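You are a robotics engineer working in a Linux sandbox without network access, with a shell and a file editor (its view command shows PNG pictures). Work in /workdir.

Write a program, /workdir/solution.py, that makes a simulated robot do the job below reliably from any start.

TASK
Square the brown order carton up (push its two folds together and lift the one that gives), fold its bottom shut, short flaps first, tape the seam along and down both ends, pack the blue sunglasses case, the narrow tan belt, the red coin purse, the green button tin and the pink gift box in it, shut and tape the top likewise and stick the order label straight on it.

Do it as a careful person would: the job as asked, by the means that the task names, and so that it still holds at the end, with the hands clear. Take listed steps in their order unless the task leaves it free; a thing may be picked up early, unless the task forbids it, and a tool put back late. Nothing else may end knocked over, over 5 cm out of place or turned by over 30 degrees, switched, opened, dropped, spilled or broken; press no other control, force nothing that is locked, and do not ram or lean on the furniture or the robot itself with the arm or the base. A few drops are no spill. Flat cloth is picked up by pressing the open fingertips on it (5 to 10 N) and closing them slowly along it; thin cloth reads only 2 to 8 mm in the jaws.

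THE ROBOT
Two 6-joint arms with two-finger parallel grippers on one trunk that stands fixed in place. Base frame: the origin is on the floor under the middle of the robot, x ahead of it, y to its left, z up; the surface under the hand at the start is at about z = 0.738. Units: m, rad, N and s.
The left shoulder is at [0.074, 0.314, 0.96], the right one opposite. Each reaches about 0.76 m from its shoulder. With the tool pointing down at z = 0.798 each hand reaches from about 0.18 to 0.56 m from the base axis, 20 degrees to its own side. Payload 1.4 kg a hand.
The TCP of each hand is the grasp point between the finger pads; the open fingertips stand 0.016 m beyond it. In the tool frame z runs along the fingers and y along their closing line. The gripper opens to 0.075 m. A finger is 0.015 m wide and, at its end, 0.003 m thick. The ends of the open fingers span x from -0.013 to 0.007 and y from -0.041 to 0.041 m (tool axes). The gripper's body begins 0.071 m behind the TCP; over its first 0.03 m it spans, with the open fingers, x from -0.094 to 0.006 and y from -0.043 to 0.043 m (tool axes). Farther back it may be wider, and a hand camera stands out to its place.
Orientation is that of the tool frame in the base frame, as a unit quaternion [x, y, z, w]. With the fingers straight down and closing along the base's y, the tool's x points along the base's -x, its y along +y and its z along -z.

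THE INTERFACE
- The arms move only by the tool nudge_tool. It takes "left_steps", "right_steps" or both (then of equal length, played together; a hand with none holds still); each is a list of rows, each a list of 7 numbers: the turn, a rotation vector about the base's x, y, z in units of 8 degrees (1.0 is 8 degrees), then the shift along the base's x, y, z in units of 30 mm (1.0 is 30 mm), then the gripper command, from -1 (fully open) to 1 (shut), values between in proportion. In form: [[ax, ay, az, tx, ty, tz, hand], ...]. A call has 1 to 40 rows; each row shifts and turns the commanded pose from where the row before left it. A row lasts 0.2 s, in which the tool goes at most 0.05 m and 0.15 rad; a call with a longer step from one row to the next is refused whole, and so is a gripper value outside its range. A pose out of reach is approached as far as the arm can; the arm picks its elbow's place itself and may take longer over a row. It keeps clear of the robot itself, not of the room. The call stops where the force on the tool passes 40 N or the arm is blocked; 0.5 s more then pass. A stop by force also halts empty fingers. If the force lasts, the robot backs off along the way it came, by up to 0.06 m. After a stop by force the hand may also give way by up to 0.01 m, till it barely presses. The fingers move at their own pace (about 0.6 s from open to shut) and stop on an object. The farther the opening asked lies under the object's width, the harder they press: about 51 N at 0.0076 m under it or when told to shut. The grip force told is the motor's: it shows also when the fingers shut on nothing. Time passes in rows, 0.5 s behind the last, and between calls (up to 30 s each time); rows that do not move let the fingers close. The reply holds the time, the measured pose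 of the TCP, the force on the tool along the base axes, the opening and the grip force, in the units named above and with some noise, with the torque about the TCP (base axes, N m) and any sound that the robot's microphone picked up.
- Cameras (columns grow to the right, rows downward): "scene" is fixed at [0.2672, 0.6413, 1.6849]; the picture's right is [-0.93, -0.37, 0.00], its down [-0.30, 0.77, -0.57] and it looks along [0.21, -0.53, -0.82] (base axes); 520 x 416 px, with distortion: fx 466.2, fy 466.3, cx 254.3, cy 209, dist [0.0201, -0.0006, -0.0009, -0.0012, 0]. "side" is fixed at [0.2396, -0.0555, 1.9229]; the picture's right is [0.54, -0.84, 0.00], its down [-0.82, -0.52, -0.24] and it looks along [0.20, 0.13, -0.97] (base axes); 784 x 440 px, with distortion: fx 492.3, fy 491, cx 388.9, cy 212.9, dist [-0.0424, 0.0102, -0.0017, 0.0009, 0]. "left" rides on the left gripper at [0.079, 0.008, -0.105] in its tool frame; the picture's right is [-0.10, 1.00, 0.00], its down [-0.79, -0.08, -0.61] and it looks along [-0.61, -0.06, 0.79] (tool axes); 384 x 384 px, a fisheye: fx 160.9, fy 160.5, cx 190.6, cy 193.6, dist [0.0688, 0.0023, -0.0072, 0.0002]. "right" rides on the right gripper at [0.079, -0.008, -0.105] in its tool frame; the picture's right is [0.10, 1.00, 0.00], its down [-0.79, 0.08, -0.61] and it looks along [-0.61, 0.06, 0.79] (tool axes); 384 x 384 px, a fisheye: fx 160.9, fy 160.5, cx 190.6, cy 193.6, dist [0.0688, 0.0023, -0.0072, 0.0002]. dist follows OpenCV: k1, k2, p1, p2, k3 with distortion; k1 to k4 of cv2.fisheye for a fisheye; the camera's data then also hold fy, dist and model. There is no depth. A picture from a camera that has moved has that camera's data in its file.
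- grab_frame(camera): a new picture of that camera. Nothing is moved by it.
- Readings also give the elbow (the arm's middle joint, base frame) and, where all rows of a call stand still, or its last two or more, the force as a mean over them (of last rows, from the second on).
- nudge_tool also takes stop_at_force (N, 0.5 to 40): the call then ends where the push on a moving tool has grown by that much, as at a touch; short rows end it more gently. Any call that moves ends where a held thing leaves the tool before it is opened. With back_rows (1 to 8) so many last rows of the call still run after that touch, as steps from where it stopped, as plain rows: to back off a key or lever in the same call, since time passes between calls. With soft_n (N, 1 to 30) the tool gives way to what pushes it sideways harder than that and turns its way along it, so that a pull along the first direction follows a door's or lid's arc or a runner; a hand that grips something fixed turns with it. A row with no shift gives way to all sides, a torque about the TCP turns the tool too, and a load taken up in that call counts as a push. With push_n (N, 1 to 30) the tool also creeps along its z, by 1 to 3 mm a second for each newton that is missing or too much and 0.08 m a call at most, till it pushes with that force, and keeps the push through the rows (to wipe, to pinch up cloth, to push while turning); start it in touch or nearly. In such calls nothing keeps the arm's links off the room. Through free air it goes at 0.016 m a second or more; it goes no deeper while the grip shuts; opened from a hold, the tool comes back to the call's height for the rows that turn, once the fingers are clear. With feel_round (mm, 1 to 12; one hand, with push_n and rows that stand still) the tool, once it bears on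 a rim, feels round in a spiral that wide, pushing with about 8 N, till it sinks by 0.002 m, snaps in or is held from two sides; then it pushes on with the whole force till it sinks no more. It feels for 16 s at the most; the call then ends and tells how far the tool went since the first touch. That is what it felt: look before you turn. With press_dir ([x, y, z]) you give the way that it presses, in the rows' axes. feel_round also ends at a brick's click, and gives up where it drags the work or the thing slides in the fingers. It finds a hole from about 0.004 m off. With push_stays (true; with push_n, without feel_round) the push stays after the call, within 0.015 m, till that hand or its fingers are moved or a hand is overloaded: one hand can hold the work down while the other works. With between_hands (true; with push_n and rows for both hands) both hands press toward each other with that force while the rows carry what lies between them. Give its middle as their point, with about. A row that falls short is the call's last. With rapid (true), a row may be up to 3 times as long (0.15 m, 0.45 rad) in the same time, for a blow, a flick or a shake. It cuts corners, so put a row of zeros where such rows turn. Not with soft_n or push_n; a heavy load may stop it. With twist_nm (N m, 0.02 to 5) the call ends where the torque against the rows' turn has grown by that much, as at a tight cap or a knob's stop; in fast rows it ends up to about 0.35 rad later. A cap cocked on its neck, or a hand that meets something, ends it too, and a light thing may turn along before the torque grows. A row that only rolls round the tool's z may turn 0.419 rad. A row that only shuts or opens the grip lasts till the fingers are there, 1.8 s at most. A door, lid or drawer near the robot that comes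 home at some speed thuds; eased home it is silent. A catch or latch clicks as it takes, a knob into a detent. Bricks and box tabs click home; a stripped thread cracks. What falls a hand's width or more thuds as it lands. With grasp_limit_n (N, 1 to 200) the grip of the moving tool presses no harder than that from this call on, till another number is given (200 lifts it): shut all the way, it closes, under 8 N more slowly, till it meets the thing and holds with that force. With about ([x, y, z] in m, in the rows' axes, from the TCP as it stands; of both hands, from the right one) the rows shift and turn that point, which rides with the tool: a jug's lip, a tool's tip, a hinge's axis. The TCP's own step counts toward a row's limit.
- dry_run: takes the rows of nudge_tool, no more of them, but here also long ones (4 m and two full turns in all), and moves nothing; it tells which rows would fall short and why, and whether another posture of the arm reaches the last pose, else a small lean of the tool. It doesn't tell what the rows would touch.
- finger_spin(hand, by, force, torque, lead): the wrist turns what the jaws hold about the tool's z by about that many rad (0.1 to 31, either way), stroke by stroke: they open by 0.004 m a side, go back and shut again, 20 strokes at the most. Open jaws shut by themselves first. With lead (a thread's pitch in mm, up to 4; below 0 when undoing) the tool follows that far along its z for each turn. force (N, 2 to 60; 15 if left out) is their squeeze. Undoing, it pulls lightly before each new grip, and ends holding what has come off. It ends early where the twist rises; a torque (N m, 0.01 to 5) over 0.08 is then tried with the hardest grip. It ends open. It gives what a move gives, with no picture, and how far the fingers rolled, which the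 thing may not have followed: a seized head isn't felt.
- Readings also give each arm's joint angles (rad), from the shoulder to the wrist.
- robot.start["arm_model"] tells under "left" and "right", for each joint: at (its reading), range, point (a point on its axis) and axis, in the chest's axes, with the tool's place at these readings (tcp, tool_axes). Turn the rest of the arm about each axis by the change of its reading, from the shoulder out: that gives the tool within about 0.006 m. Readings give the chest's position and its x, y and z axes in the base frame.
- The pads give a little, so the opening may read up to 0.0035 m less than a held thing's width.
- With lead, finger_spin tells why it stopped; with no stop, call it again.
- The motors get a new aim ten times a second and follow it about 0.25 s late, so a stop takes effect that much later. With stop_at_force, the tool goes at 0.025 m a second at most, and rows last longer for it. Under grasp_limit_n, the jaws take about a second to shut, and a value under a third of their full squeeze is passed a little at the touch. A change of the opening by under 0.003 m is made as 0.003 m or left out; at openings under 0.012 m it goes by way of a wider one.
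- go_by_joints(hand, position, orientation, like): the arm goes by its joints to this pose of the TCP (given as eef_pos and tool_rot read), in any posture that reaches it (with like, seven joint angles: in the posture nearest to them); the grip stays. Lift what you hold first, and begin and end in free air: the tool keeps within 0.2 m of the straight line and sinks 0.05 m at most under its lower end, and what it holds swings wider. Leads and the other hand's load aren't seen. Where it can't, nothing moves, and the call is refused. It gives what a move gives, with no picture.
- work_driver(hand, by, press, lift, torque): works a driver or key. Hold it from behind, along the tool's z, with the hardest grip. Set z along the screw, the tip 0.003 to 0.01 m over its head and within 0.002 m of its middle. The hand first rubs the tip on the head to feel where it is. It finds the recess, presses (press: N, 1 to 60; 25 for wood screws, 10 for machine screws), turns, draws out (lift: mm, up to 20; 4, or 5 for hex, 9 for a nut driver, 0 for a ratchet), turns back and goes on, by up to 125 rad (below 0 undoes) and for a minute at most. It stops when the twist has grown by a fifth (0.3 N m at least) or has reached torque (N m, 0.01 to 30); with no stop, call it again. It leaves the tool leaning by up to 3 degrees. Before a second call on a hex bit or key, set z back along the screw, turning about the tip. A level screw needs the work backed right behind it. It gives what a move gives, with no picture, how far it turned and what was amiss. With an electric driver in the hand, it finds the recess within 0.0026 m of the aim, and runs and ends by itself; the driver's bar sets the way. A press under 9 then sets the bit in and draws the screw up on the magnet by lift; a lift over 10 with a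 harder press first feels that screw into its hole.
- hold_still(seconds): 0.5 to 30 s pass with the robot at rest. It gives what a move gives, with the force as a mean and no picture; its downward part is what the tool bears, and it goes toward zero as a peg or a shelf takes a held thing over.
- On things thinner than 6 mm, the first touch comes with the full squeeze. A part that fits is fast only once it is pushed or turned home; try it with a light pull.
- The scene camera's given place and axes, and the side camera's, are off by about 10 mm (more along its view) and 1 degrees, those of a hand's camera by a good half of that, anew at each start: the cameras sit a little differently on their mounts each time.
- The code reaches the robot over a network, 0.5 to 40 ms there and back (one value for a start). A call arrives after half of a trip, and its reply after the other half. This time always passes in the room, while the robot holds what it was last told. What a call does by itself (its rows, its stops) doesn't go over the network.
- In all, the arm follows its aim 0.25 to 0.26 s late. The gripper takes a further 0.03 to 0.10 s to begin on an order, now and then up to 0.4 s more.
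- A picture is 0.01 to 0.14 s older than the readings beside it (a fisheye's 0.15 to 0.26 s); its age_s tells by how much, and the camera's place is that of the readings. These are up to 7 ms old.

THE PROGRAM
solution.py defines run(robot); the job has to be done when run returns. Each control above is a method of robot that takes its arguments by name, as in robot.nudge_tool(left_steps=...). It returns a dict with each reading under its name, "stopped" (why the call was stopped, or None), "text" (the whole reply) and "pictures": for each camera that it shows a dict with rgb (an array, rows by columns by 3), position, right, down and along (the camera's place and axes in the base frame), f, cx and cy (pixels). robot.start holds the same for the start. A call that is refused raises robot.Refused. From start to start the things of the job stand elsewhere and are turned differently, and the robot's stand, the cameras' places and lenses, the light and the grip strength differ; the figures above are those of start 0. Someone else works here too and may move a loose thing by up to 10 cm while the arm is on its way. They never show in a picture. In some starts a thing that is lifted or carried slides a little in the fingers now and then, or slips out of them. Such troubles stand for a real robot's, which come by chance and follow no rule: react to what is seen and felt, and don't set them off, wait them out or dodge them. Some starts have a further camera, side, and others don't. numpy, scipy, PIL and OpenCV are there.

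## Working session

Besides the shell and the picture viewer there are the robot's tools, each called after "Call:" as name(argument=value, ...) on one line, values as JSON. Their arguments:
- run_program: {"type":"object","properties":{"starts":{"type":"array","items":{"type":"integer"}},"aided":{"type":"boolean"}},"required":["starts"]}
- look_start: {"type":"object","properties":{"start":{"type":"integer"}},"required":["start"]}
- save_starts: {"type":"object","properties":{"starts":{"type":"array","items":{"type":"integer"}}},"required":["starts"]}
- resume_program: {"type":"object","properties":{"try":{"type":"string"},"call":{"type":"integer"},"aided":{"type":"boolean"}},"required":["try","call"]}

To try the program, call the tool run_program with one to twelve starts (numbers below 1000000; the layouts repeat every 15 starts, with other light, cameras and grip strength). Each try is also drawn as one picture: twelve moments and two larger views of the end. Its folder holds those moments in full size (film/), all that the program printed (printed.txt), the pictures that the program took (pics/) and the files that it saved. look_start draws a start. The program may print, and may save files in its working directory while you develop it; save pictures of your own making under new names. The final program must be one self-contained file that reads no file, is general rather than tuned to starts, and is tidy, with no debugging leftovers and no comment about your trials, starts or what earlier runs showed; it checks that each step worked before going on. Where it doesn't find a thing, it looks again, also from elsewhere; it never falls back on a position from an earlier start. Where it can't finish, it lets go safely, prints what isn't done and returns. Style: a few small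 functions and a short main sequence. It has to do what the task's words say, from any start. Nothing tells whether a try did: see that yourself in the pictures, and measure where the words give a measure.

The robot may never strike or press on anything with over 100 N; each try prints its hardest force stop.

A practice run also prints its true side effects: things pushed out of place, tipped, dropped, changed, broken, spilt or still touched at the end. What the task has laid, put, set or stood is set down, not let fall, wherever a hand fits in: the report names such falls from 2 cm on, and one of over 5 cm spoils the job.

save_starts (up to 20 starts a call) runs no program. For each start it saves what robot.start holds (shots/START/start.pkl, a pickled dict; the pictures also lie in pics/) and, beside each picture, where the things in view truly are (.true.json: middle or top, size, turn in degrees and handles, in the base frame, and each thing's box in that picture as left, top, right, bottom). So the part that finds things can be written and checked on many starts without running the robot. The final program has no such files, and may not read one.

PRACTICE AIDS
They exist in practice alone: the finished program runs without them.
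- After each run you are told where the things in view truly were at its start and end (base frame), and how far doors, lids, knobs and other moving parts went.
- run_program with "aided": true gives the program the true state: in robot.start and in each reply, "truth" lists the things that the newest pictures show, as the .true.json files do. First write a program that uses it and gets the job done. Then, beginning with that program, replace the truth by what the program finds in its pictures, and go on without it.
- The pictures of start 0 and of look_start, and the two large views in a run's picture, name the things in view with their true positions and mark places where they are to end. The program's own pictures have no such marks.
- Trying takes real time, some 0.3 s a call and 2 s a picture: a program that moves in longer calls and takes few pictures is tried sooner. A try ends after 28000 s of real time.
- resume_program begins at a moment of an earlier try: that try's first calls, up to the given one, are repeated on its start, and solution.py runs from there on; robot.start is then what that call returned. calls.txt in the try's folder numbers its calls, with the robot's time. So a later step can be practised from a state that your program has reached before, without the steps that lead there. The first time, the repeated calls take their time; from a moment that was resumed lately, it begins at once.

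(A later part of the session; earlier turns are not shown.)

```bash
cd /workdir; cat src/30_rig.py
```

```text
# ---------------------------------------------------------------- moving the robot

BODY = [(shift(0, 0, 0.86), (0.29, 0.86, 0.09)), (shift(-0.02, 0, 1.3), (0.1, 0.1, 1.0)),
        *[(shift(0.06, y, 0.95), (0.1, 0.1, 0.1)) for y in (-0.3, 0.3)]]
ROOMY = 0.03
WANDER = np.array([0.6, 0.6, 0.6, 1, 1, 1])
# A held thing: the tool's pose in its frame, where the tool took it, and balls that fill it.
Load = collections.namedtuple("Load", "name width grip origin balls")


class Arms:
    """Both arms, moved by true tool poses rather than by what the motors read."""

    def __init__(self, robot):
        self.robot, self.reading = robot, robot.start
        self.sent = {hand: self.motor_pose(hand) for hand in HANDS}
        self.pose = dict(self.sent)
        self.opening = dict.fromkeys(HANDS, WIDE)
        self.offsets = dict.fromkeys(HANDS, np.zeros(6))

    def joints(self, hand):
        return np.delete(self.reading[hand + "_joint angles"], 2)

    def motor_pose(self, hand):
        return frame(self.reading[hand + "_eef_pos"], tool_pose(hand, self.joints(hand))[:3, :3])

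    def felt_pose(self, hand):
        return tool_pose(hand, solve_arm(hand, self.motor_pose(hand))[0] + self.offsets[hand])

    def force(self, hand):
        return np.array(self.reading[hand + "_wrist_force"])

    def gap(self, hand):
        return self.reading[hand + "_finger_gap"]

    def rows(self, hand, poses):
        joints = solve_arm(hand, poses)[0] - self.offsets[hand]
        sent = tool_pose(hand, np.clip(joints, LOW + 0.01, HIGH - 0.01))
        steps = difference(np.vstack([[self.sent[hand]], sent[:-1]]), sent)
        grip = np.full(len(sent), 1 - 2 * self.opening[hand] / WIDE)
        rows = np.column_stack([np.degrees(steps[:, 3:]) / 8, steps[:, :3] / 0.03, grip])
        return rows.tolist(), sent[-1]

    def play(self, paths, **options):
        """Goes through one pose a row."""
        for first in range(0, max(map(len, paths.values())), 40):
            part = {hand: np.array(path[first:first + 40]) for hand, path in paths.items()}
            rows = {hand: self.rows(hand, part[hand]) for hand in part}
            steps = {hand + "_steps": rows[hand][0] for hand in part}
            try:
                self.reading = self.robot.nudge_tool(**steps, **options)
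            except self.robot.Refused as refusal:
                raise Trouble(f"a move was refused: {refusal}") from refusal
            for hand in part:
                self.sent[hand], self.pose[hand] = rows[hand][1], part[hand][-1]
                if "now the measured" in self.reading["text"]:
                    self.sent[hand], self.pose[hand] = self.motor_pose(hand), self.felt_pose(hand)
            if self.reading["stopped"]:
                raise Trouble(f"a move was stopped: {self.reading['stopped']}")

    def move(self, ways, speed=0.15, spin=0.6):
        """Moves the hands in step and in straight lines, each through its pose or poses."""
        ways = {hand: np.vstack([[self.pose[hand]], np.reshape(way, (-1, 4, 4))])
                for hand, way in ways.items()}
        legs = np.array([difference(way[:-1], way[1:]) for way in ways.values()])
        seconds = np.maximum(norm(legs[..., :3]) / speed, norm(legs[..., 3:]) / spin).max(0)
        counts = np.maximum(1, np.ceil(seconds / 0.2 - 0.05)).astype(int)
        self.play({hand: np.vstack([blend(*leg) for leg in zip(way, way[1:], counts)])
                   for hand, way in ways.items()})

    def arcs(self, starts, goals):
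        """The rows that lead from poses to others with all joints turning evenly."""
        ends = {hand: solve_arm(hand, np.array([starts[hand], goals[hand]]))[0] for hand in goals}
        for count in itertools.count(3):
            paths = {hand: tool_pose(hand, np.linspace(*ends[hand], count)) for hand in ends}
            steps = np.array([difference(path[:-1], path[1:]) for path in paths.values()])
            if norm(steps[..., :3]).max() < 0.04 and norm(steps[..., 3:]).max() < 0.13:
                return {hand: path[1:] for hand, path in paths.items()}

    def wait(self, seconds):
        self.reading = self.robot.hold_still(seconds=seconds)

    def grip(self, hand, opening, **options):
        self.opening[hand] = opening
        self.play({hand: [self.pose[hand]] * 2}, **options)


class Rig(Arms):
    """The arms with their cameras, and their ways round the things that these have shown."""

    def __init__(self, robot):
        super().__init__(robot)
        self.things, self.held, self.mounts, self.greens = {}, {}, {}, {}

    def carry(self, hand, name, grip, balls):
        """Notes that a hand has taken a thing; the balls are given in the thing's frame."""
        balls = np.column_stack([apply(inverse(grip), balls[:, :3]), balls[:, 3]])
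        self.held[hand] = Load(name, self.gap(hand), grip, self.pose[hand], balls)

    def release(self, hand, opening):
        del self.held[hand]
        self.grip(hand, opening)

    def balls(self, hand, poses):
        in_hand = hand_balls(self.opening[hand])
        if hand in self.held:
            in_hand = np.vstack([hand_balls(self.gap(hand)), self.held[hand].balls])
        return arm_balls(hand, solve_arm(hand, np.asarray(poses))[0], in_hand)

    def look(self, *hands):
        """Pictures from arms that have come to rest, without the parts that show the robot."""
        self.wait(0.5)
        views = []
        for hand in hands:
            picture = self.robot.grab_frame(camera=hand)["pictures"][hand]
            view = View(hand, picture, self.joints(hand))
            if self.mounts:
                view.mount, view.green = self.mounts[hand], self.greens[hand]
                view.pose = self.felt_pose(hand) @ view.mount
            for arm in HANDS:
                view.cover(*arm_balls(arm, self.joints(arm) + self.offsets[arm], hand_balls(self.gap(arm))))
            views.append(view)
        return views

    def blocks(self, but=()):
        but = [*but, *(load.name for load in self.held.values())]
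        return [block for name, thing in self.things.items() if name not in but
                for block in thing.blocks()]

    def clearance(self, hand, poses, but=(), other=None):
        """The room between an arm at each pose and the robot and all things but some."""
        middles, radii = self.balls(hand, poses)
        room = distances(middles, self.blocks(but))
        room[..., 7:] = np.minimum(room[..., 7:], distances(middles[..., 7:, :], BODY))
        if other is not None:
            others, sizes = self.balls(OTHER[hand], other)
            squares = (dot(middles, middles)[..., None] + dot(others, others)[..., None, :]
                       - 2 * middles @ others.swapaxes(-1, -2))
            room = np.minimum(room, (np.sqrt(abs(squares)) - sizes).min(-1) - 0.015)
        return (room - radii).min(-1)

    def ease(self, hand, poses, but=(), other=None):
        """The clearance, or the room in the joints where that is less."""
        return np.minimum(self.clearance(hand, poses, but, other),
                          0.12 * solve_arm(hand, np.asarray(poses))[1])

    def route(self, hand, goal):
        """Poses that lead through free air to the goal, or None."""
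        def room(joints):
            return self.clearance(hand, tool_pose(hand, joints), other=self.pose[OTHER[hand]])

        def free(first, last):
            path = np.linspace(first, last, 24)
            allowed = room(ends) - 0.003 + 0.04 * norm(path[..., None, :] - ends)
            return (room(path) > np.minimum(0.025, allowed.min(-1))).all(0)

        if self.ease(hand, goal, other=self.pose[OTHER[hand]]) < 0:
            return None
        start, end = ends = solve_arm(hand, np.array([self.pose[hand], goal]))[0]
        if free(start, end):
            return [goal]
        for spread in (0.25, 0.5, 0.8, 1.2):
            stops = np.linspace(start, end, 80) + spread * RANDOM.normal(size=(80, 6)) * WANDER
            stops = np.clip(stops, LOW + 0.15, HIGH - 0.15)
            stops = stops[(abs(solve_arm(hand, tool_pose(hand, stops))[0] - stops) < 1e-3).all(1)
                          & (solve_arm(hand, tool_pose(hand, stops))[1] > 0.1)]
            ways = itertools.product([start], stops[free(start, stops)], stops[free(stops, end)], [end])
            for way in sorted(ways, key=lambda way: norm(np.diff(way, axis=0) / WANDER).sum())[:60]:
                if free(way[1], way[2]):
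                    return tool_pose(hand, way[1:])
        return None

    def go(self, hand, goals):
        """Brings a hand through free air to the first of the poses that it finds a way to."""
        for goal in np.reshape(goals, (-1, 4, 4))[:4]:
            stops = self.route(hand, goal)
            if stops is not None:
                legs = [self.arcs({hand: a}, {hand: b})[hand]
                        for a, b in zip([self.pose[hand], *stops], stops)]
                self.play({hand: np.vstack(legs)})
                return
        raise Trouble(f"the {hand} hand finds no free way")

    def go_near(self, hand, poses, costs):
        """Brings a hand to the cheapest of the poses that has room round it."""
        lack = np.maximum(0, ROOMY - self.ease(hand, poses, other=self.pose[OTHER[hand]]))
        turned = norm(solve_arm(hand, poses)[0] - solve_arm(hand, self.pose[hand])[0])
        self.go(hand, poses[np.argsort(costs + 0.02 * turned + 30 * lack)])

    def park(self, hand):
        rest = pointing((0.3, 0.45 * SIDE[hand], 1.08), (0.7, 0, -1), Y)
        poses = rest @ twist(RANDOM.uniform(-1, 1, (300, 6)) * np.repeat([0.1, 0.5], 3))
        self.go_near(hand, poses, effort(rest, poses))

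    def reach(self, goals):
        """Brings hands to poses in free air, one after the other, each making way if need be."""
        for hand, goal in goals.items():
            other = OTHER[hand]
            wanted = min(ROOMY, self.clearance(hand, goal, other=goals.get(other)) - 0.002)
            if self.clearance(hand, goal, other=self.pose[other]) < wanted:
                self.park(other)
            self.go(hand, goal)

    def aim(self, hand, target, offset):
        """Brings a hand's camera to about that offset from a point, looking at it."""
        spots = target + offset + RANDOM.normal(size=(1500, 3)) * np.linspace(0, 0.15, 1500)[:, None]
        along = unit(target - spots) + RANDOM.uniform(-0.12, 0.12, spots.shape)
        poses = pointing(spots, along, RANDOM.normal(size=spots.shape)) @ turn(Y, 12)
        self.go_near(hand, poses @ frame(-place(self.mounts[hand])), norm(spots - target - offset))
```

```bash
cd /workdir; cat src/50_carton.py
```

```text
# ---------------------------------------------------------------- squaring and turning the carton

DOWN = pointing(0 * X, -Z, Y)
WORKPLACE, SEAM_HEADING = (0.44, 0.02), 158
SHOVED = on_table(0.11, 25, shear=0.25)
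ROLLS = np.r_[0, 0, 0:91:15, 90]
# While the carton opens: its angle, the squeeze, the left fold's travel, both hands' lean and
# the left fingertips' height.
OPENING_UP = [(20, 7, 0, 35, -5, 0.001), (35, 6, 0, 35, -8, 0.001), (50, 5, 0, 35, -10, 0.001),
              (65, 5, 0, 35, -10, 0.003), (78, 4, 0.015, 40, -10, 0.008),
              (90, 4, 0.035, 45, -8, 0.012), (105, 3, 0.06, 55, -3, 0.014),
              (120, 3, 0.075, 60, -3, 0.014), (130, 3, 0.08, 60, -3, 0.014)]


def fingertips(hand, base, point, lean, force=0 * Z, face=Z):
    """The tool pose whose fingertips push on a face of `base` at a point, all in its axes.

    Where it would not reach otherwise, the hand leans toward its shoulder.
    """
    point, (force, face) = apply(base, point), [force, face] @ base[:3, :3].T
    reaching = turn(np.cross(point - arm_base(hand), Z), np.arange(0, 40, 0.5))
    axes = (reaching @ base @ lean @ DOWN)[:, :3, :3]
    stand_off = abs(face @ axes) @ (0.01, 0.003, 0)
    poses = frame(point + np.outer(stand_off, face), axes) @ inverse(FINGERTIP)
    return bearing_on(hand, poses[np.minimum(solve_arm(hand, poses)[1], 0.15).argmax()], force)


def both(pose_for, *values):
    return {hand: pose_for(hand, *values) for hand in HANDS}


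def span(rig):
    """How far apart the fingertips of the two hands are."""
    left, right = (place(rig.felt_pose(hand) @ FINGERTIP) for hand in HANDS)
    return norm(left - right)


def resting(rig, poses):
    """The carton's poses, raised or lowered till it stands on the table."""
    lowest = apply(poses, rig.things["carton"].edges())[..., 2].min(-1)
    return shift(z=place(rig.things["table"].pose)[2] - lowest) @ poses


def misplaced(rig, name, pose, margin=0.04, but=()):
    """How much a thing at this pose would crowd the others or hang over the table's edge."""
    edges = rig.things[name].edges()
    crowding = margin - distances(apply(pose, edges), rig.blocks([name, "table", *but])).min()
    overhang = -apply(inverse(rig.things["table"].pose) @ pose, 0.78 * edges)[:, 0].min()
    return max(0, crowding) + 2 * max(0, overhang)


def free_place(rig, yaw, leeway=0):
    """A pose for the carton with about that heading, in easy reach and with room round it."""
    def pose(x, y, yaw):
        return shift(x, y, height) @ turn(Z, yaw)

    height = place(resting(rig, np.eye(4)))[2]
    return pose(*search(lambda *values: misplaced(rig, "carton", pose(*values)),
                        (*WORKPLACE, yaw), (0.1, 0.15, leeway)))


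def facing_place(rig):
    """A free pose in which the carton's long side faces the robot."""
    return free_place(rig, 90 + 110 * place(free_place(rig, 90))[1])


def carton_outlooks(rig, pose):
    above = 0.38 - place(pose - rig.things["table"].pose)[2]
    return [(hand, (-0.11, 0.25 * SIDE[hand], above)) for hand in HANDS]


def find_carton(rig):
    return find(rig, "carton", carton_outlooks(rig, rig.things["carton"].pose), SHOVED, 0.5)


def way_up(carton, views):
    """What the carton seems to turn upward: its dark inside (1), plain card (0) or tape (-1)."""
    low, high = np.sort(apply(carton.pose, carton.edges()), 0)[[0, -1]]
    strip = shift(*(low + high)[:2] / 2, high[2]) @ turn(Z, heading(carton.pose)), -0.09, 0.09
    if np.median([strip_colours(view, *strip)[..., 0] for view in views]) < -0.1:
        return 1
    return -int(max(np.median(contrast(view, *strip)) for view in views) > 0.3)


def has_become(rig, shape, pose):
    """Tells whether the carton now looks more like this shape and pose than as it did before."""
    def likeness(carton):
        spot(carton, views, SHOVED, 0.5)
        return carton.score + 0.2 * (way_up(carton, views) == round(carton.pose[2, 2]))

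    before = rig.things["carton"]
    after = rig.things["carton"] = Thing(shape, pose)
    views = insist(rig, look_at, pose, carton_outlooks(rig, pose))
    rig.things["carton"] = max(before, after, key=likeness)
    return rig.things["carton"] is after


def at_flat(hand, flat, y, z, lean, push=0.0, press=0.0):
    """Shut fingertips at the flat carton, leaning outward; `push` is toward the other hand."""
    return fingertips(hand, flat, (0, y, z - 0.002), turn(X, -lean * SIDE[hand]) @ turn(Y, -8),
                      (0, -push * SIDE[hand], -press))


def slide(rig, name, goal, points, force):
    """Slides a thing over the table under the fingertips, each hand pressing on its point."""
    def on_top(pose, height, press=0, pull=0):
        return {hand: fingertips(hand, pose, point + height * Z, turn(Y, -8),
                                 pull * unit(point - apply(inverse(goal) @ start, point)) - press * Z)
                for hand, point in points.items()}

    start = rig.things[name].pose
    rig.reach(on_top(start, 0.07))
    rig.move(on_top(start, 0.025))
    rig.move(on_top(start, 0, force), 0.05)
    rig.move(on_top(goal, 0, force, force / 2), 0.07, 0.3)
    rig.move(on_top(goal, 0.07))
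    rig.things[name].pose = goal


def slide_flat(rig):
    """Slides the flat carton to where its folds are easy to get at."""
    goal, rig.opening = free_place(rig, 0, 6), dict.fromkeys(HANDS, 0)
    for _ in range(4):
        flat = find_carton(rig)
        if effort(flat, goal) < 0.025:
            return flat
        slide(rig, "carton", goal, {hand: (0, 0.16 * SIDE[hand], 0.008) for hand in HANDS}, 7)
    raise Trouble("the flat carton does not slide")


def square_up(rig):
    """Pushes the folds together, lifts the right one and carries it past square, as it springs."""
    flat, fold = slide_flat(rig), (LENGTH + WIDTH) / 2

    def squeeze(beyond, height, push=0, lift=0.0):
        return {LEFT: at_flat(LEFT, flat, fold + beyond, height, 35, push, push and 3 + push / 8),
                RIGHT: at_flat(RIGHT, flat, -fold - beyond, height + lift, -5, push)}

    rig.reach(squeeze(0.015, 0.08))
    rig.move(squeeze(0.015, 0.002), 0.1)
    for push in (2, 6, 10):
        rig.move(squeeze(0.001, 0.001, push), 0.04)
    for push in (10, 15, 20, 24, 28):
        rig.move(squeeze(0.001, 0, push, 0.03), 0.06)
    if norm(rig.force(RIGHT)) < 10:
        raise Trouble("the fingers have slipped off a fold")
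    for angle, push, travel, left_lean, right_lean, height in OPENING_UP:
        _, far, high = LENGTH * Y + apply(turn(X, angle), WIDTH * Y)
        _, push, press = push * unit((0, far, high))
        left = fold - travel
        rig.move({LEFT: at_flat(LEFT, flat, left + 0.002, height, left_lean, push),
                  RIGHT: at_flat(RIGHT, flat, left - far - CARD, high - CARD, right_lean, push, press)},
                 0.06)
        if span(rig) > np.hypot(far, high) + 0.045:
            rig.move(squeeze(0.001, 0.001, 5), 0.06)
            raise Trouble("the folds do not give")
    rig.wait(25)
    rig.move({RIGHT: shift(0, -0.06, 0.072) @ rig.pose[RIGHT]}, 0.012)
    rig.move({hand: shift(0, 0.04 * SIDE[hand], 0.03) @ rig.pose[hand] for hand in HANDS})
    lying = pointing((0, left - LENGTH / 2 - CARD, WIDTH / 2 + CARD), -X, -Z)
    if not has_become(rig, carton_shape(), flat @ lying):
        raise Trouble("the carton has not opened")


def spread_on(hand, axle, roll, slant, beyond=0.0, push=0):
    """An open hand that holds an end of the untaped carton square while it rolls with it."""
    side = SIDE[hand]
    axle = axle @ shift(0, side * (END + beyond)) @ turn(Y, roll + slant)
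    lean = np.degrees(np.arcsin(0.24 / np.maximum(0.64, -axle[..., 2, 0])))
    axes = -side * (axle @ turn(Z, lean * side))[..., :3, :3]
    tool = pointing(place(axle), axes[..., 1], axes[..., 2]) @ shift(-0.007, 0, -0.016)
    return bearing_on(hand, tool, -side * push * axle[:3, 1]) if push else tool


def shut_on(hand, axle, roll, slant, beyond=0.0, push=0):
    """A shut hand that twirls an end of the taped carton, and needs less room."""
    side = SIDE[hand]
    tool = (axle @ shift(0, side * (END + 0.002 + beyond)) @ turn(Z, side * (slant / 2 - 80))
            @ turn(Y, -76) @ turn(Z, side * (1.1 * roll - 10)) @ DOWN @ inverse(FINGERTIP))
    return bearing_on(hand, tool, -side * push * axle[:3, 1]) if push else tool


def plan_roll(rig, hold):
    """The carton's last pose, the poses of the axle between the hands, and their slant."""
    def plan(x, y, yaw, slant, grip_x, grip_z):
        poses = resting(rig, shift(x, y) @ turn(Z, yaw) @ turn(Y, ROLLS[2:-1]) @ own)
        way = [start, *(shift(z=0.018) @ [start, *poses]), shift(z=0.002) @ poses[-1]]
        grip = frame(end_wall * (grip_x, 0, grip_z))
        return poses[-1], way @ inverse(own) @ grip @ turn(Y, -ROLLS), slant

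    def cost(*values):
        end, axles, slant = plan(*values)
        ease = min(rig.ease(hand, [*hold(hand, axles, ROLLS, slant),
                                   *hold(hand, axles, ROLLS, slant, 0.025)[[0, -1]]],
                            ["carton"]).min() for hand in HANDS)
        return misplaced(rig, "carton", end, 0.02) + max(0, 0.02 - ease)

    start = rig.things["carton"].pose
    own = inverse(frame(place(start)) @ turn(Z, heading(start) - 90)) @ start
    end_wall = abs(own[:3, :3]) @ (0, 0.065, 0.04) - rig.opening[LEFT] / 2
    return plan(*search(cost, (0.44, 0, 0, 20, 0, 0.55), (0.05, 0.15, 12, 20, 1, 0.45)))


def roll_between(rig, hold, axles, slant):
    """Carries the carton through the axles' poses with an even squeeze, as long as it is felt."""
    beyond = 0.0
    for axle, roll in zip(axles, ROLLS):
        squeeze = 0
        while squeeze < 4.5 and beyond > -0.015:
            rig.move(both(hold, axle, roll, slant, beyond, 7), 0.07)
            squeeze = (rig.force(LEFT) - rig.force(RIGHT))[1] / 2
            beyond += 0.0004 * (squeeze - 7)
        if squeeze < 4.5:
            break
    rig.move(both(hold, axle, roll, slant, 0.025), 0.04)


def tip_over(rig, hold):
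    """Squeezes the carton's ends between both hands and rolls it a quarter turn, top away."""
    rig.opening = dict.fromkeys(HANDS, 0.055 * (hold is spread_on))
    find_carton(rig)
    end, axles, slant = plan_roll(rig, hold)
    rig.reach(both(hold, axles[0], 0, slant, 0.025))
    roll_between(rig, hold, axles, slant)
    if not has_become(rig, rig.things["carton"].shape, end):
        raise Trouble("the carton has not rolled over")


def turn_upright(rig):
    """Rolls the carton onto its taped end."""
    rig.things["carton"] = Thing(carton_shape(SHUT), rig.things["carton"].pose @ turn(X, 180))
    for _ in range(2):
        insist(rig, tip_over, shut_on)
    insist(rig, bring_carton, facing_place(rig), 0.035, True)


def steer(rig, goal, pinch):
    """Pinches the standing carton's ends between shut hands and slides it to a pose."""
    def at_end(hand, pose, beyond=0.0, push=0):
        side, (yaw, lean, roll) = SIDE[hand], postures[hand]
        return fingertips(hand, pose, (side * (END + beyond), nearer, 0.025),
                          turn(Z, yaw - 0.65 * heading(pose)) @ turn(Y, -lean) @ turn(Z, roll),
                          -side * push * X, side * X)

    def crowding(hand, *posture):
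        postures[hand] = posture
        return lack(rig, hand, [at_end(hand, pose, 0.03) for pose in (start, goal)], wanted=0.01)

    start, postures = rig.things["carton"].pose, {LEFT: (-97, 34, 97), RIGHT: (29, 61, -50)}
    nearer = np.interp(max(heading(start), heading(goal)), (100, 160), (0.025, 0.05))
    rig.opening = dict.fromkeys(HANDS, 0)
    for hand in HANDS:
        postures[hand] = search(functools.partial(crowding, hand), postures[hand], (15, 15, 40), 100)
    rig.reach(both(at_end, start, 0.03))
    rig.move(both(at_end, start, 0, pinch), 0.04)
    poses = [*blend(start, goal @ turn(Z, 0.1 * (heading(goal) - heading(start))), 10), goal]
    rig.move({hand: [at_end(hand, pose, 0, pinch) for pose in poses] for hand in HANDS}, 0.04)
    rig.move(both(at_end, goal, 0.03), 0.04)
    rig.things["carton"].pose = goal


def bring_carton(rig, goal, tolerance, taped):
    """Steers the standing carton until it is seen at a pose; untaped, it takes no hard pinch."""
    for leniency in (1, 1, 1.3, 2, 2.7):
        if effort(find_carton(rig), goal) < leniency * tolerance:
            return
        steer(rig, goal, 7 if taped else 4.5)
    raise Trouble("the carton does not slide")
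```

```bash
cd /workdir; cat src/10_geometry.py src/20_camera.py
```

```text
"""Sets up the order carton, packs it, tapes it and labels it, with two arms and their cameras.

Poses are 4 x 4 matrices in the base frame. Lengths are in metres; angles that are written out
are in degrees, joint angles in radians.
"""
import collections
import contextlib
import functools
import itertools

import cv2
import numpy as np
from scipy import ndimage, sparse
from scipy.spatial import ConvexHull
from scipy.spatial.transform import Rotation

LEFT, RIGHT = HANDS = ("left", "right")
SIDE, OTHER = {LEFT: 1.0, RIGHT: -1.0}, {LEFT: RIGHT, RIGHT: LEFT}
X, Y, Z = np.eye(3)
RANDOM = np.random.default_rng(0)


class Trouble(Exception):
    """A step has not worked."""


class Defeat(Exception):
    """A step has not worked in several attempts."""


# ---------------------------------------------------------------- poses

def dot(a, b):
    return (a * b).sum(-1)


def norm(v):
    return np.linalg.norm(v, axis=-1)


def unit(v):
    v = np.asarray(v, float)
    return v / (norm(v)[..., None] + 1e-12)


def frame(origin, axes=np.eye(3)):
    pose = np.zeros(np.broadcast_shapes(np.shape(origin)[:-1], np.shape(axes)[:-2]) + (4, 4))
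    pose[..., :3, :3], pose[..., :3, 3], pose[..., 3, 3] = axes, origin, 1
    return pose


def shift(x=0.0, y=0.0, z=0.0):
    return frame(np.stack(np.broadcast_arrays(x, y, z), -1))


def twist(vector):
    """The pose that is shifted by the first three numbers and turned by the last three."""
    return frame(vector[..., :3], Rotation.from_rotvec(vector[..., 3:]).as_matrix())


def turn(axis, degrees):
    cross, angle = np.cross(np.eye(3), unit(axis)), np.radians(degrees)[..., None, None]
    return frame(0 * X, np.eye(3) + np.sin(angle) * cross + (1 - np.cos(angle)) * (cross @ cross))


def pointing(origin, along, across):
    """The pose whose z runs along `along` and whose y lies nearest to `across`."""
    z = unit(along)
    x = unit(np.cross(across, z))
    return frame(origin, np.stack([x, np.cross(z, x), z], -1))


def inverse(pose):
    return np.linalg.inv(pose)


def place(pose):
    return pose[..., :3, 3]


def heading(pose):
    return 90 - np.degrees(np.arctan2(pose[0, 0], pose[1, 0]))


def apply(pose, points):
    origin = place(pose) if pose.ndim == 2 else place(pose)[..., None, :]
    return np.asarray(points, float) @ pose[..., :3, :3].swapaxes(-1, -2) + origin


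def difference(start, end):
    """The shift and the rotation vector, in base axes, that lead from one pose to another."""
    spin = Rotation.from_matrix(end[..., :3, :3] @ start[..., :3, :3].swapaxes(-1, -2))
    return np.concatenate([place(end) - place(start), spin.as_rotvec()], -1)


def effort(start, end):
    """How far apart poses are, a radian counting as 0.15 m."""
    step = difference(start, end)
    return norm(step[..., :3]) + 0.15 * norm(step[..., 3:])


def blend(start, end, count):
    """So many even steps from one pose to another."""
    steps = twist(difference(start, end) * np.arange(1, count + 1)[:, None] / count)
    return frame(place(start) + place(steps), steps[:, :3, :3] @ start[:3, :3])


def search(cost, usual, spread, rounds=500):
    """The values within a spread of the usual ones that cost least; straying costs a little."""
    best, least = np.zeros(len(usual)), cost(*usual)
    for scale in np.geomspace(1, 0.03, rounds):
        trial = np.clip(best + scale * RANDOM.normal(size=len(best)), -1, 1)
        price = cost(*(usual + trial * spread)) + 0.002 * trial @ trial
        if price < least:
            best, least = trial, price
    return usual + best * spread


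# ---------------------------------------------------------------- the arm

LOW = np.array([-2.583, -1.536, 0.035, -1.536, 0.035, -2.059])
HIGH = np.array([3.019, 2.059, 3.054, 1.536, 3.107, 2.059])
UPPER_ARM, FOREARM, ELBOW_KINK, WRIST, HAND, CRANK = 0.264, 0.2522, 0.2402, 0.0739, 0.1663, 0.044
STIFFNESS = np.array([295.0, 270.0, 270.0, 15.5, 13.0, 10.5])
WIDE = 0.075
FINGERTIP = shift(-0.003, 0, 0.016)


def arm_base(hand):
    return np.array([0.06, 0.3 * SIDE[hand], 0.96])


def arm_plane(bearing):
    outward = np.stack([np.cos(bearing), np.sin(bearing), 0 * bearing], -1)
    return outward, np.cross(Z, outward)


def mix(angle, first, second):
    return np.cos(angle)[..., None] * first + np.sin(angle)[..., None] * second


def arm_links(hand, joints):
    """The places of shoulder, elbow, both wrist joints and the wrist motor; the tool's pose."""
    q, side = np.moveaxis(np.asarray(joints, float), -1, 0), SIDE[hand]
    outward, normal = arm_plane(-side * q[0])
    pitch = q[1] + q[2] + q[3]
    shoulder = arm_base(hand) + 0.02 * outward
    elbow = shoulder + UPPER_ARM * mix(q[1], Z, outward)
    bend = elbow + FOREARM * mix(q[1] + q[2] - ELBOW_KINK, Z, outward)
    wrist = bend + WRIST * mix(pitch, Z, outward)
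    z = mix(side * (q[4] - np.pi / 2), mix(pitch, Z, outward), normal)
    unrolled = mix(pitch, outward, -Z)
    x = mix(-side * q[5], unrolled, np.cross(z, unrolled))
    tool = frame(wrist + HAND * z + CRANK * x, np.stack([x, np.cross(z, x), z], -1))
    return shoulder, elbow, bend, wrist, wrist - 0.05 * unrolled, tool


def tool_pose(hand, joints):
    return arm_links(hand, joints)[-1]


def solve_arm(hand, pose):
    """The joint angles for tool poses, and the room to the nearest limit (below 0: too far)."""
    side, x, z = SIDE[hand], pose[..., :3, 0], pose[..., :3, 2]
    wrist = place(pose) - HAND * z - CRANK * x - arm_base(hand)
    bearing = np.arctan2(wrist[..., 1], wrist[..., 0])
    outward, normal = arm_plane(bearing)
    pitch = (np.arctan2(dot(z, outward), z[..., 2]) + 0.5) % (2 * np.pi) - 0.5
    far = dot(wrist, outward) - 0.02 - WRIST * np.sin(pitch)
    high = wrist[..., 2] - WRIST * np.cos(pitch)
    stretch = (far ** 2 + high ** 2 - UPPER_ARM ** 2 - FOREARM ** 2) / (2 * UPPER_ARM * FOREARM)
    bend = np.arccos(np.clip(stretch, -1, 1))
    lean = np.arctan2(far, high) - np.arctan2(FOREARM * np.sin(bend),
                                              UPPER_ARM + FOREARM * np.cos(bend))
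    unrolled = mix(pitch, outward, -Z)
    roll = np.arctan2(dot(x, np.cross(z, unrolled)), dot(x, unrolled))
    swing = np.arcsin(np.clip(dot(z, normal), -1, 1))
    joints = np.stack([-side * bearing, lean, bend + ELBOW_KINK, pitch - lean - bend - ELBOW_KINK,
                       np.pi / 2 + side * swing, -side * roll], -1)
    room = np.minimum(joints - LOW, HIGH - joints).min(-1)
    return joints, np.minimum(room, 2 * (0.98 - stretch))


def joint_rates(hand, joints, point=FINGERTIP):
    """How a frame that rides on the tool shifts and turns with each joint."""
    return difference(tool_pose(hand, joints) @ point,
                      tool_pose(hand, joints + 1e-5 * np.eye(6)) @ point) / 1e-5


def bearing_on(hand, pose, force, point=FINGERTIP):
    """The pose to ask for, so that the soft arm stands at `pose` and pushes with `force`."""
    joints = solve_arm(hand, pose)[0]
    give = joint_rates(hand, joints, point)[:, :3] @ force / STIFFNESS
    return tool_pose(hand, joints + give) @ inverse(tool_pose(hand, joints)) @ pose


def beads(start, end, count):
    """Balls (x, y, z, radius) in a line."""
    return np.linspace(start, end, count)


def hand_balls(gap):
    """Balls that fill a hand, in its tool frame."""
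    finger = np.vstack([beads((0.004, 0.002, 0.013, 0.003), (-0.006, 0.012, -0.05, 0.013), 6),
                        beads((-0.01, 0.002, 0.013, 0.003), (-0.06, 0.012, -0.05, 0.013), 6)])
    finger[:, 1] += gap / 2
    rails = [beads((x, -0.032, -0.083, 0.013), (x, 0.032, -0.083, 0.013), 4)
             for x in (-0.082, -0.006)]
    return np.vstack([finger, finger * [1, -1, 1, 1], *rails,
                      beads((-CRANK, 0, -0.1, 0.033), (-CRANK, 0, -0.16, 0.033), 3),
                      beads((0, 0, -0.14, 0.012), (0.06, 0, -0.13, 0.012), 4),
                      [(0.086, 0, -0.118, 0.026)]])


def arm_balls(hand, joints, in_hand):
    """The middles and radii of balls that fill an arm; `in_hand` are those on its tool."""
    *links, tool = arm_links(hand, joints)
    stations = np.r_[np.linspace(0.25, 2, 10), 3, 4]
    weights = np.array([np.interp(stations, range(5), row) for row in np.eye(5)]).T
    middles = np.concatenate([weights @ np.stack(links, -2), apply(tool, in_hand[:, :3])], -2)
    return middles, np.r_[weights @ [0.045, 0.065, 0.043, 0.036, 0.04], in_hand[:, 3]]


# ---------------------------------------------------------------- the hand cameras

TIP_CORNERS = np.array([[0.007, -0.0387, 0.014], [0.007, 0.0387, 0.014]])
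JOINT_PLAY = np.radians([0.3, 0.3, 0.3, 0.35, 0.4, 0.5])


class View:
    """A picture of a hand's fisheye camera, with the best known pose of that camera."""

    def __init__(self, hand, picture, joints):
        self.hand, self.joints, self.rgb = hand, joints, picture["rgb"]
        self.focal = np.array([picture["f"], picture["fy"]])
        self.centre = np.array([picture["cx"], picture["cy"]])
        self.angles = np.linspace(0, 1.6, 400)
        self.radii = self.angles * np.polyval([*picture["dist"][::-1], 1], self.angles ** 2)
        self.pose = pointing(picture["position"], picture["along"], picture["down"])
        self.mount = inverse(tool_pose(hand, joints)) @ self.pose
        half = len(self.rgb) // 2
        self.clear = cv2.circle(np.zeros(self.rgb.shape[:2], np.uint8), (half, half), half - 7, 1, -1)

    @property
    def tool(self):
        return self.pose @ inverse(self.mount)

    def pixels(self, points):
        local = apply(inverse(self.pose), points)
        angle = np.arctan2(norm(local[..., :2]), local[..., 2])
        radius = np.interp(angle, self.angles, self.radii)
        return unit(local[..., :2]) * radius[..., None] * self.focal + self.centre

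    def bearings(self, pixels):
        """The unit rays through pixels, in the camera's axes."""
        flat = (pixels - self.centre) / self.focal
        angle = np.interp(norm(flat), self.radii, self.angles)[..., None]
        return np.concatenate([unit(flat) * np.sin(angle), np.cos(angle)], -1)

    def cover(self, middles, radii):
        """Leaves out the pixels that balls may hide."""
        offsets = middles - place(self.pose)
        sizes = self.focal[0] * np.arcsin(np.minimum(1, (radii + 0.004) / norm(offsets)))
        ahead = offsets @ self.pose[:3, 2] > 0.02
        for spot, size in zip(self.pixels(middles[ahead]), sizes[ahead]):
            cv2.circle(self.clear, spot.round().astype(int).tolist(), int(1.2 * size), 0, -1)

    def hide(self, pose, corners):
        """Leaves out the pixels that show a box, given by two opposite corners."""
        camera = inverse(pose) @ self.pose
        rays = self.bearings(np.dstack(np.indices(self.clear.shape)[::-1])) @ camera[:3, :3].T
        entries, exits = np.sort((corners - place(camera))[:, None, None] / rays, 0)
        self.clear[entries.max(-1, initial=0) < exits.min(-1)] = 0

    def find_features(self):
        grey = cv2.cvtColor(self.rgb, cv2.COLOR_RGB2GRAY)
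        finder = cv2.SIFT_create(1200, contrastThreshold=0.015)
        spots, looks = finder.detectAndCompute(grey, self.clear)
        if len(spots) < 2:
            self.rays, self.looks = np.tile(Z, (2, 1)), np.zeros((2, 128), np.float32)
            return
        self.rays = self.bearings(np.array([spot.pt for spot in spots]) - 0.25)
        self.looks = np.sqrt(looks / looks.sum(1, keepdims=True))


def match_features(views):
    """For every feature that a pair of views shares: both view numbers and both rays."""
    found = []
    for view in views:
        view.find_features()
    for i, j in itertools.combinations(range(len(views)), 2):
        if norm(place(views[i].pose) - place(views[j].pose)) < 0.04:
            continue
        alike = views[i].looks @ views[j].looks.T
        best = alike.argmax(1)
        second, first = np.partition(alike, -2, axis=1)[:, -2:].T
        good = (1 - first < 0.6 * (1 - second)) & (alike.argmax(0)[best] == np.arange(len(best)))
        found.append((np.full(good.sum(), i), np.full(good.sum(), j),
                      views[i].rays[good], views[j].rays[best[good]]))
    return [np.concatenate(column) for column in zip(*found)]


def ray_misses(poses, matches):
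    """By what angle each matched pair of rays fails to meet, and its slopes over both poses."""
    i, j, ray_i, ray_j = matches
    a, b = dot(poses[i, :3, :3], ray_i[:, None]), dot(poses[j, :3, :3], ray_j[:, None])
    base = place(poses)[j] - place(poses)[i]
    off_a, off_b = (base - ray * dot(ray, base)[:, None] for ray in (a, b))
    scale = np.hypot(norm(off_a), norm(off_b))[:, None]
    miss = dot(base, np.cross(a, b) / scale)
    moved = np.cross(a, b) - miss[:, None] * (off_a + off_b) / scale
    slopes = np.hstack([-moved, np.cross(a, np.cross(b, base)),
                        moved, np.cross(b, np.cross(base, a))]) / scale
    columns = np.hstack([6 * k[:, None] + np.arange(6) for k in (i, j)])
    return miss, sparse.csr_matrix((slopes.ravel(), columns.ravel(), 12 * np.arange(len(i) + 1)),
                                   shape=(len(i), 6 * len(poses)))


def adjust(poses_of, spread, matches, coarsest):
    """The likeliest values (of the given spread) whose camera poses make matched rays meet."""
    values, nudges = np.zeros(len(spread)), 1e-5 * np.eye(len(spread))
    for tolerance in [*np.geomspace(coarsest, 0.002, 10), *[0.002] * 6]:
        poses = poses_of(values)
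        miss, slopes = ray_misses(poses, matches)
        weight = 1 / (1 + (miss / tolerance) ** 2) / (2 * tolerance)
        slopes = sparse.diags(weight) @ slopes
        chain = np.array([difference(poses, poses_of(values + d)).ravel() for d in nudges]) / 1e-5
        values -= np.linalg.solve(chain @ (slopes.T @ slopes) @ chain.T + np.diag(spread ** -2),
                                  chain @ (slopes.T @ (miss * weight)) + values / spread ** 2)
    return values, int((abs(miss) < 0.004).sum())


def find_mount(views):
    """Where the camera sits on the hand, from the open fingertips that all its pictures share."""
    view, zoom = views[0], 4
    grey = np.percentile([cv2.cvtColor(v.rgb, cv2.COLOR_RGB2GRAY) for v in views], 60, axis=0)
    grey = cv2.resize(grey, None, fx=zoom, fy=zoom, interpolation=cv2.INTER_CUBIC)
    tips = []
    for u, v in (view.pixels(apply(view.tool, TIP_CORNERS)) * zoom).astype(int) - 110:
        patch = grey[v:v + 260, u:u + 220]
        dark = patch < (np.percentile(patch, 2) + np.percentile(patch, 60)) / 2
        blobs, _ = ndimage.label(dark)
        rows, columns = np.nonzero(blobs == np.bincount(blobs[dark]).argmax())
        tips.append([u + columns[rows < rows.min() + 6].mean(), v + rows.min() - 0.5])
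    rays = view.bearings((np.array(tips) + 0.5) / zoom - 0.5) @ view.mount[:3, :3].T
    rays /= np.hypot(rays[:, 0], rays[:, 2])[:, None]
    seen = rays * np.ptp(TIP_CORNERS[:, 1]) / np.ptp(rays[:, 1])
    return frame((TIP_CORNERS - seen).mean(0), view.mount[:3, :3])


def calibrate(views):
    """Puts the views in their true poses; returns each arm's joint offsets and camera mount."""
    own = {hand: [v for v in views if v.hand == hand] for hand in HANDS}
    views = own[LEFT] + own[RIGHT]
    seat = {hand: find_mount(own[hand]) for hand in HANDS}
    pivot = frame(TIP_CORNERS.mean(0))

    def unpack(values):
        for hand, rows in zip(HANDS, values.reshape(2, -1, 6)):
            mount = pivot @ twist(rows[1]) @ inverse(pivot) @ seat[hand]
            joints = np.array([v.joints for v in own[hand]]) + rows[0] + rows[2:]
            yield rows[0], mount, tool_pose(hand, joints) @ mount

    spread = np.tile(np.r_[[0.03] * 6, [0.0005] * 3, [0.008] * 3,
                           np.tile(JOINT_PLAY, len(own[LEFT]))], 2)
    matches = match_features(views)
    values, support = adjust(lambda v: np.vstack([poses for _, _, poses in unpack(v)]),
                             spread, matches, 0.06)
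    if support < 500:
        raise Trouble("the cameras see too little to find their true places")
    offsets, mounts = {}, {}
    for hand, (offsets[hand], mounts[hand], poses) in zip(HANDS, unpack(values)):
        for view, view.pose in zip(own[hand], poses):
            view.mount = mounts[hand]
    return offsets, mounts
```

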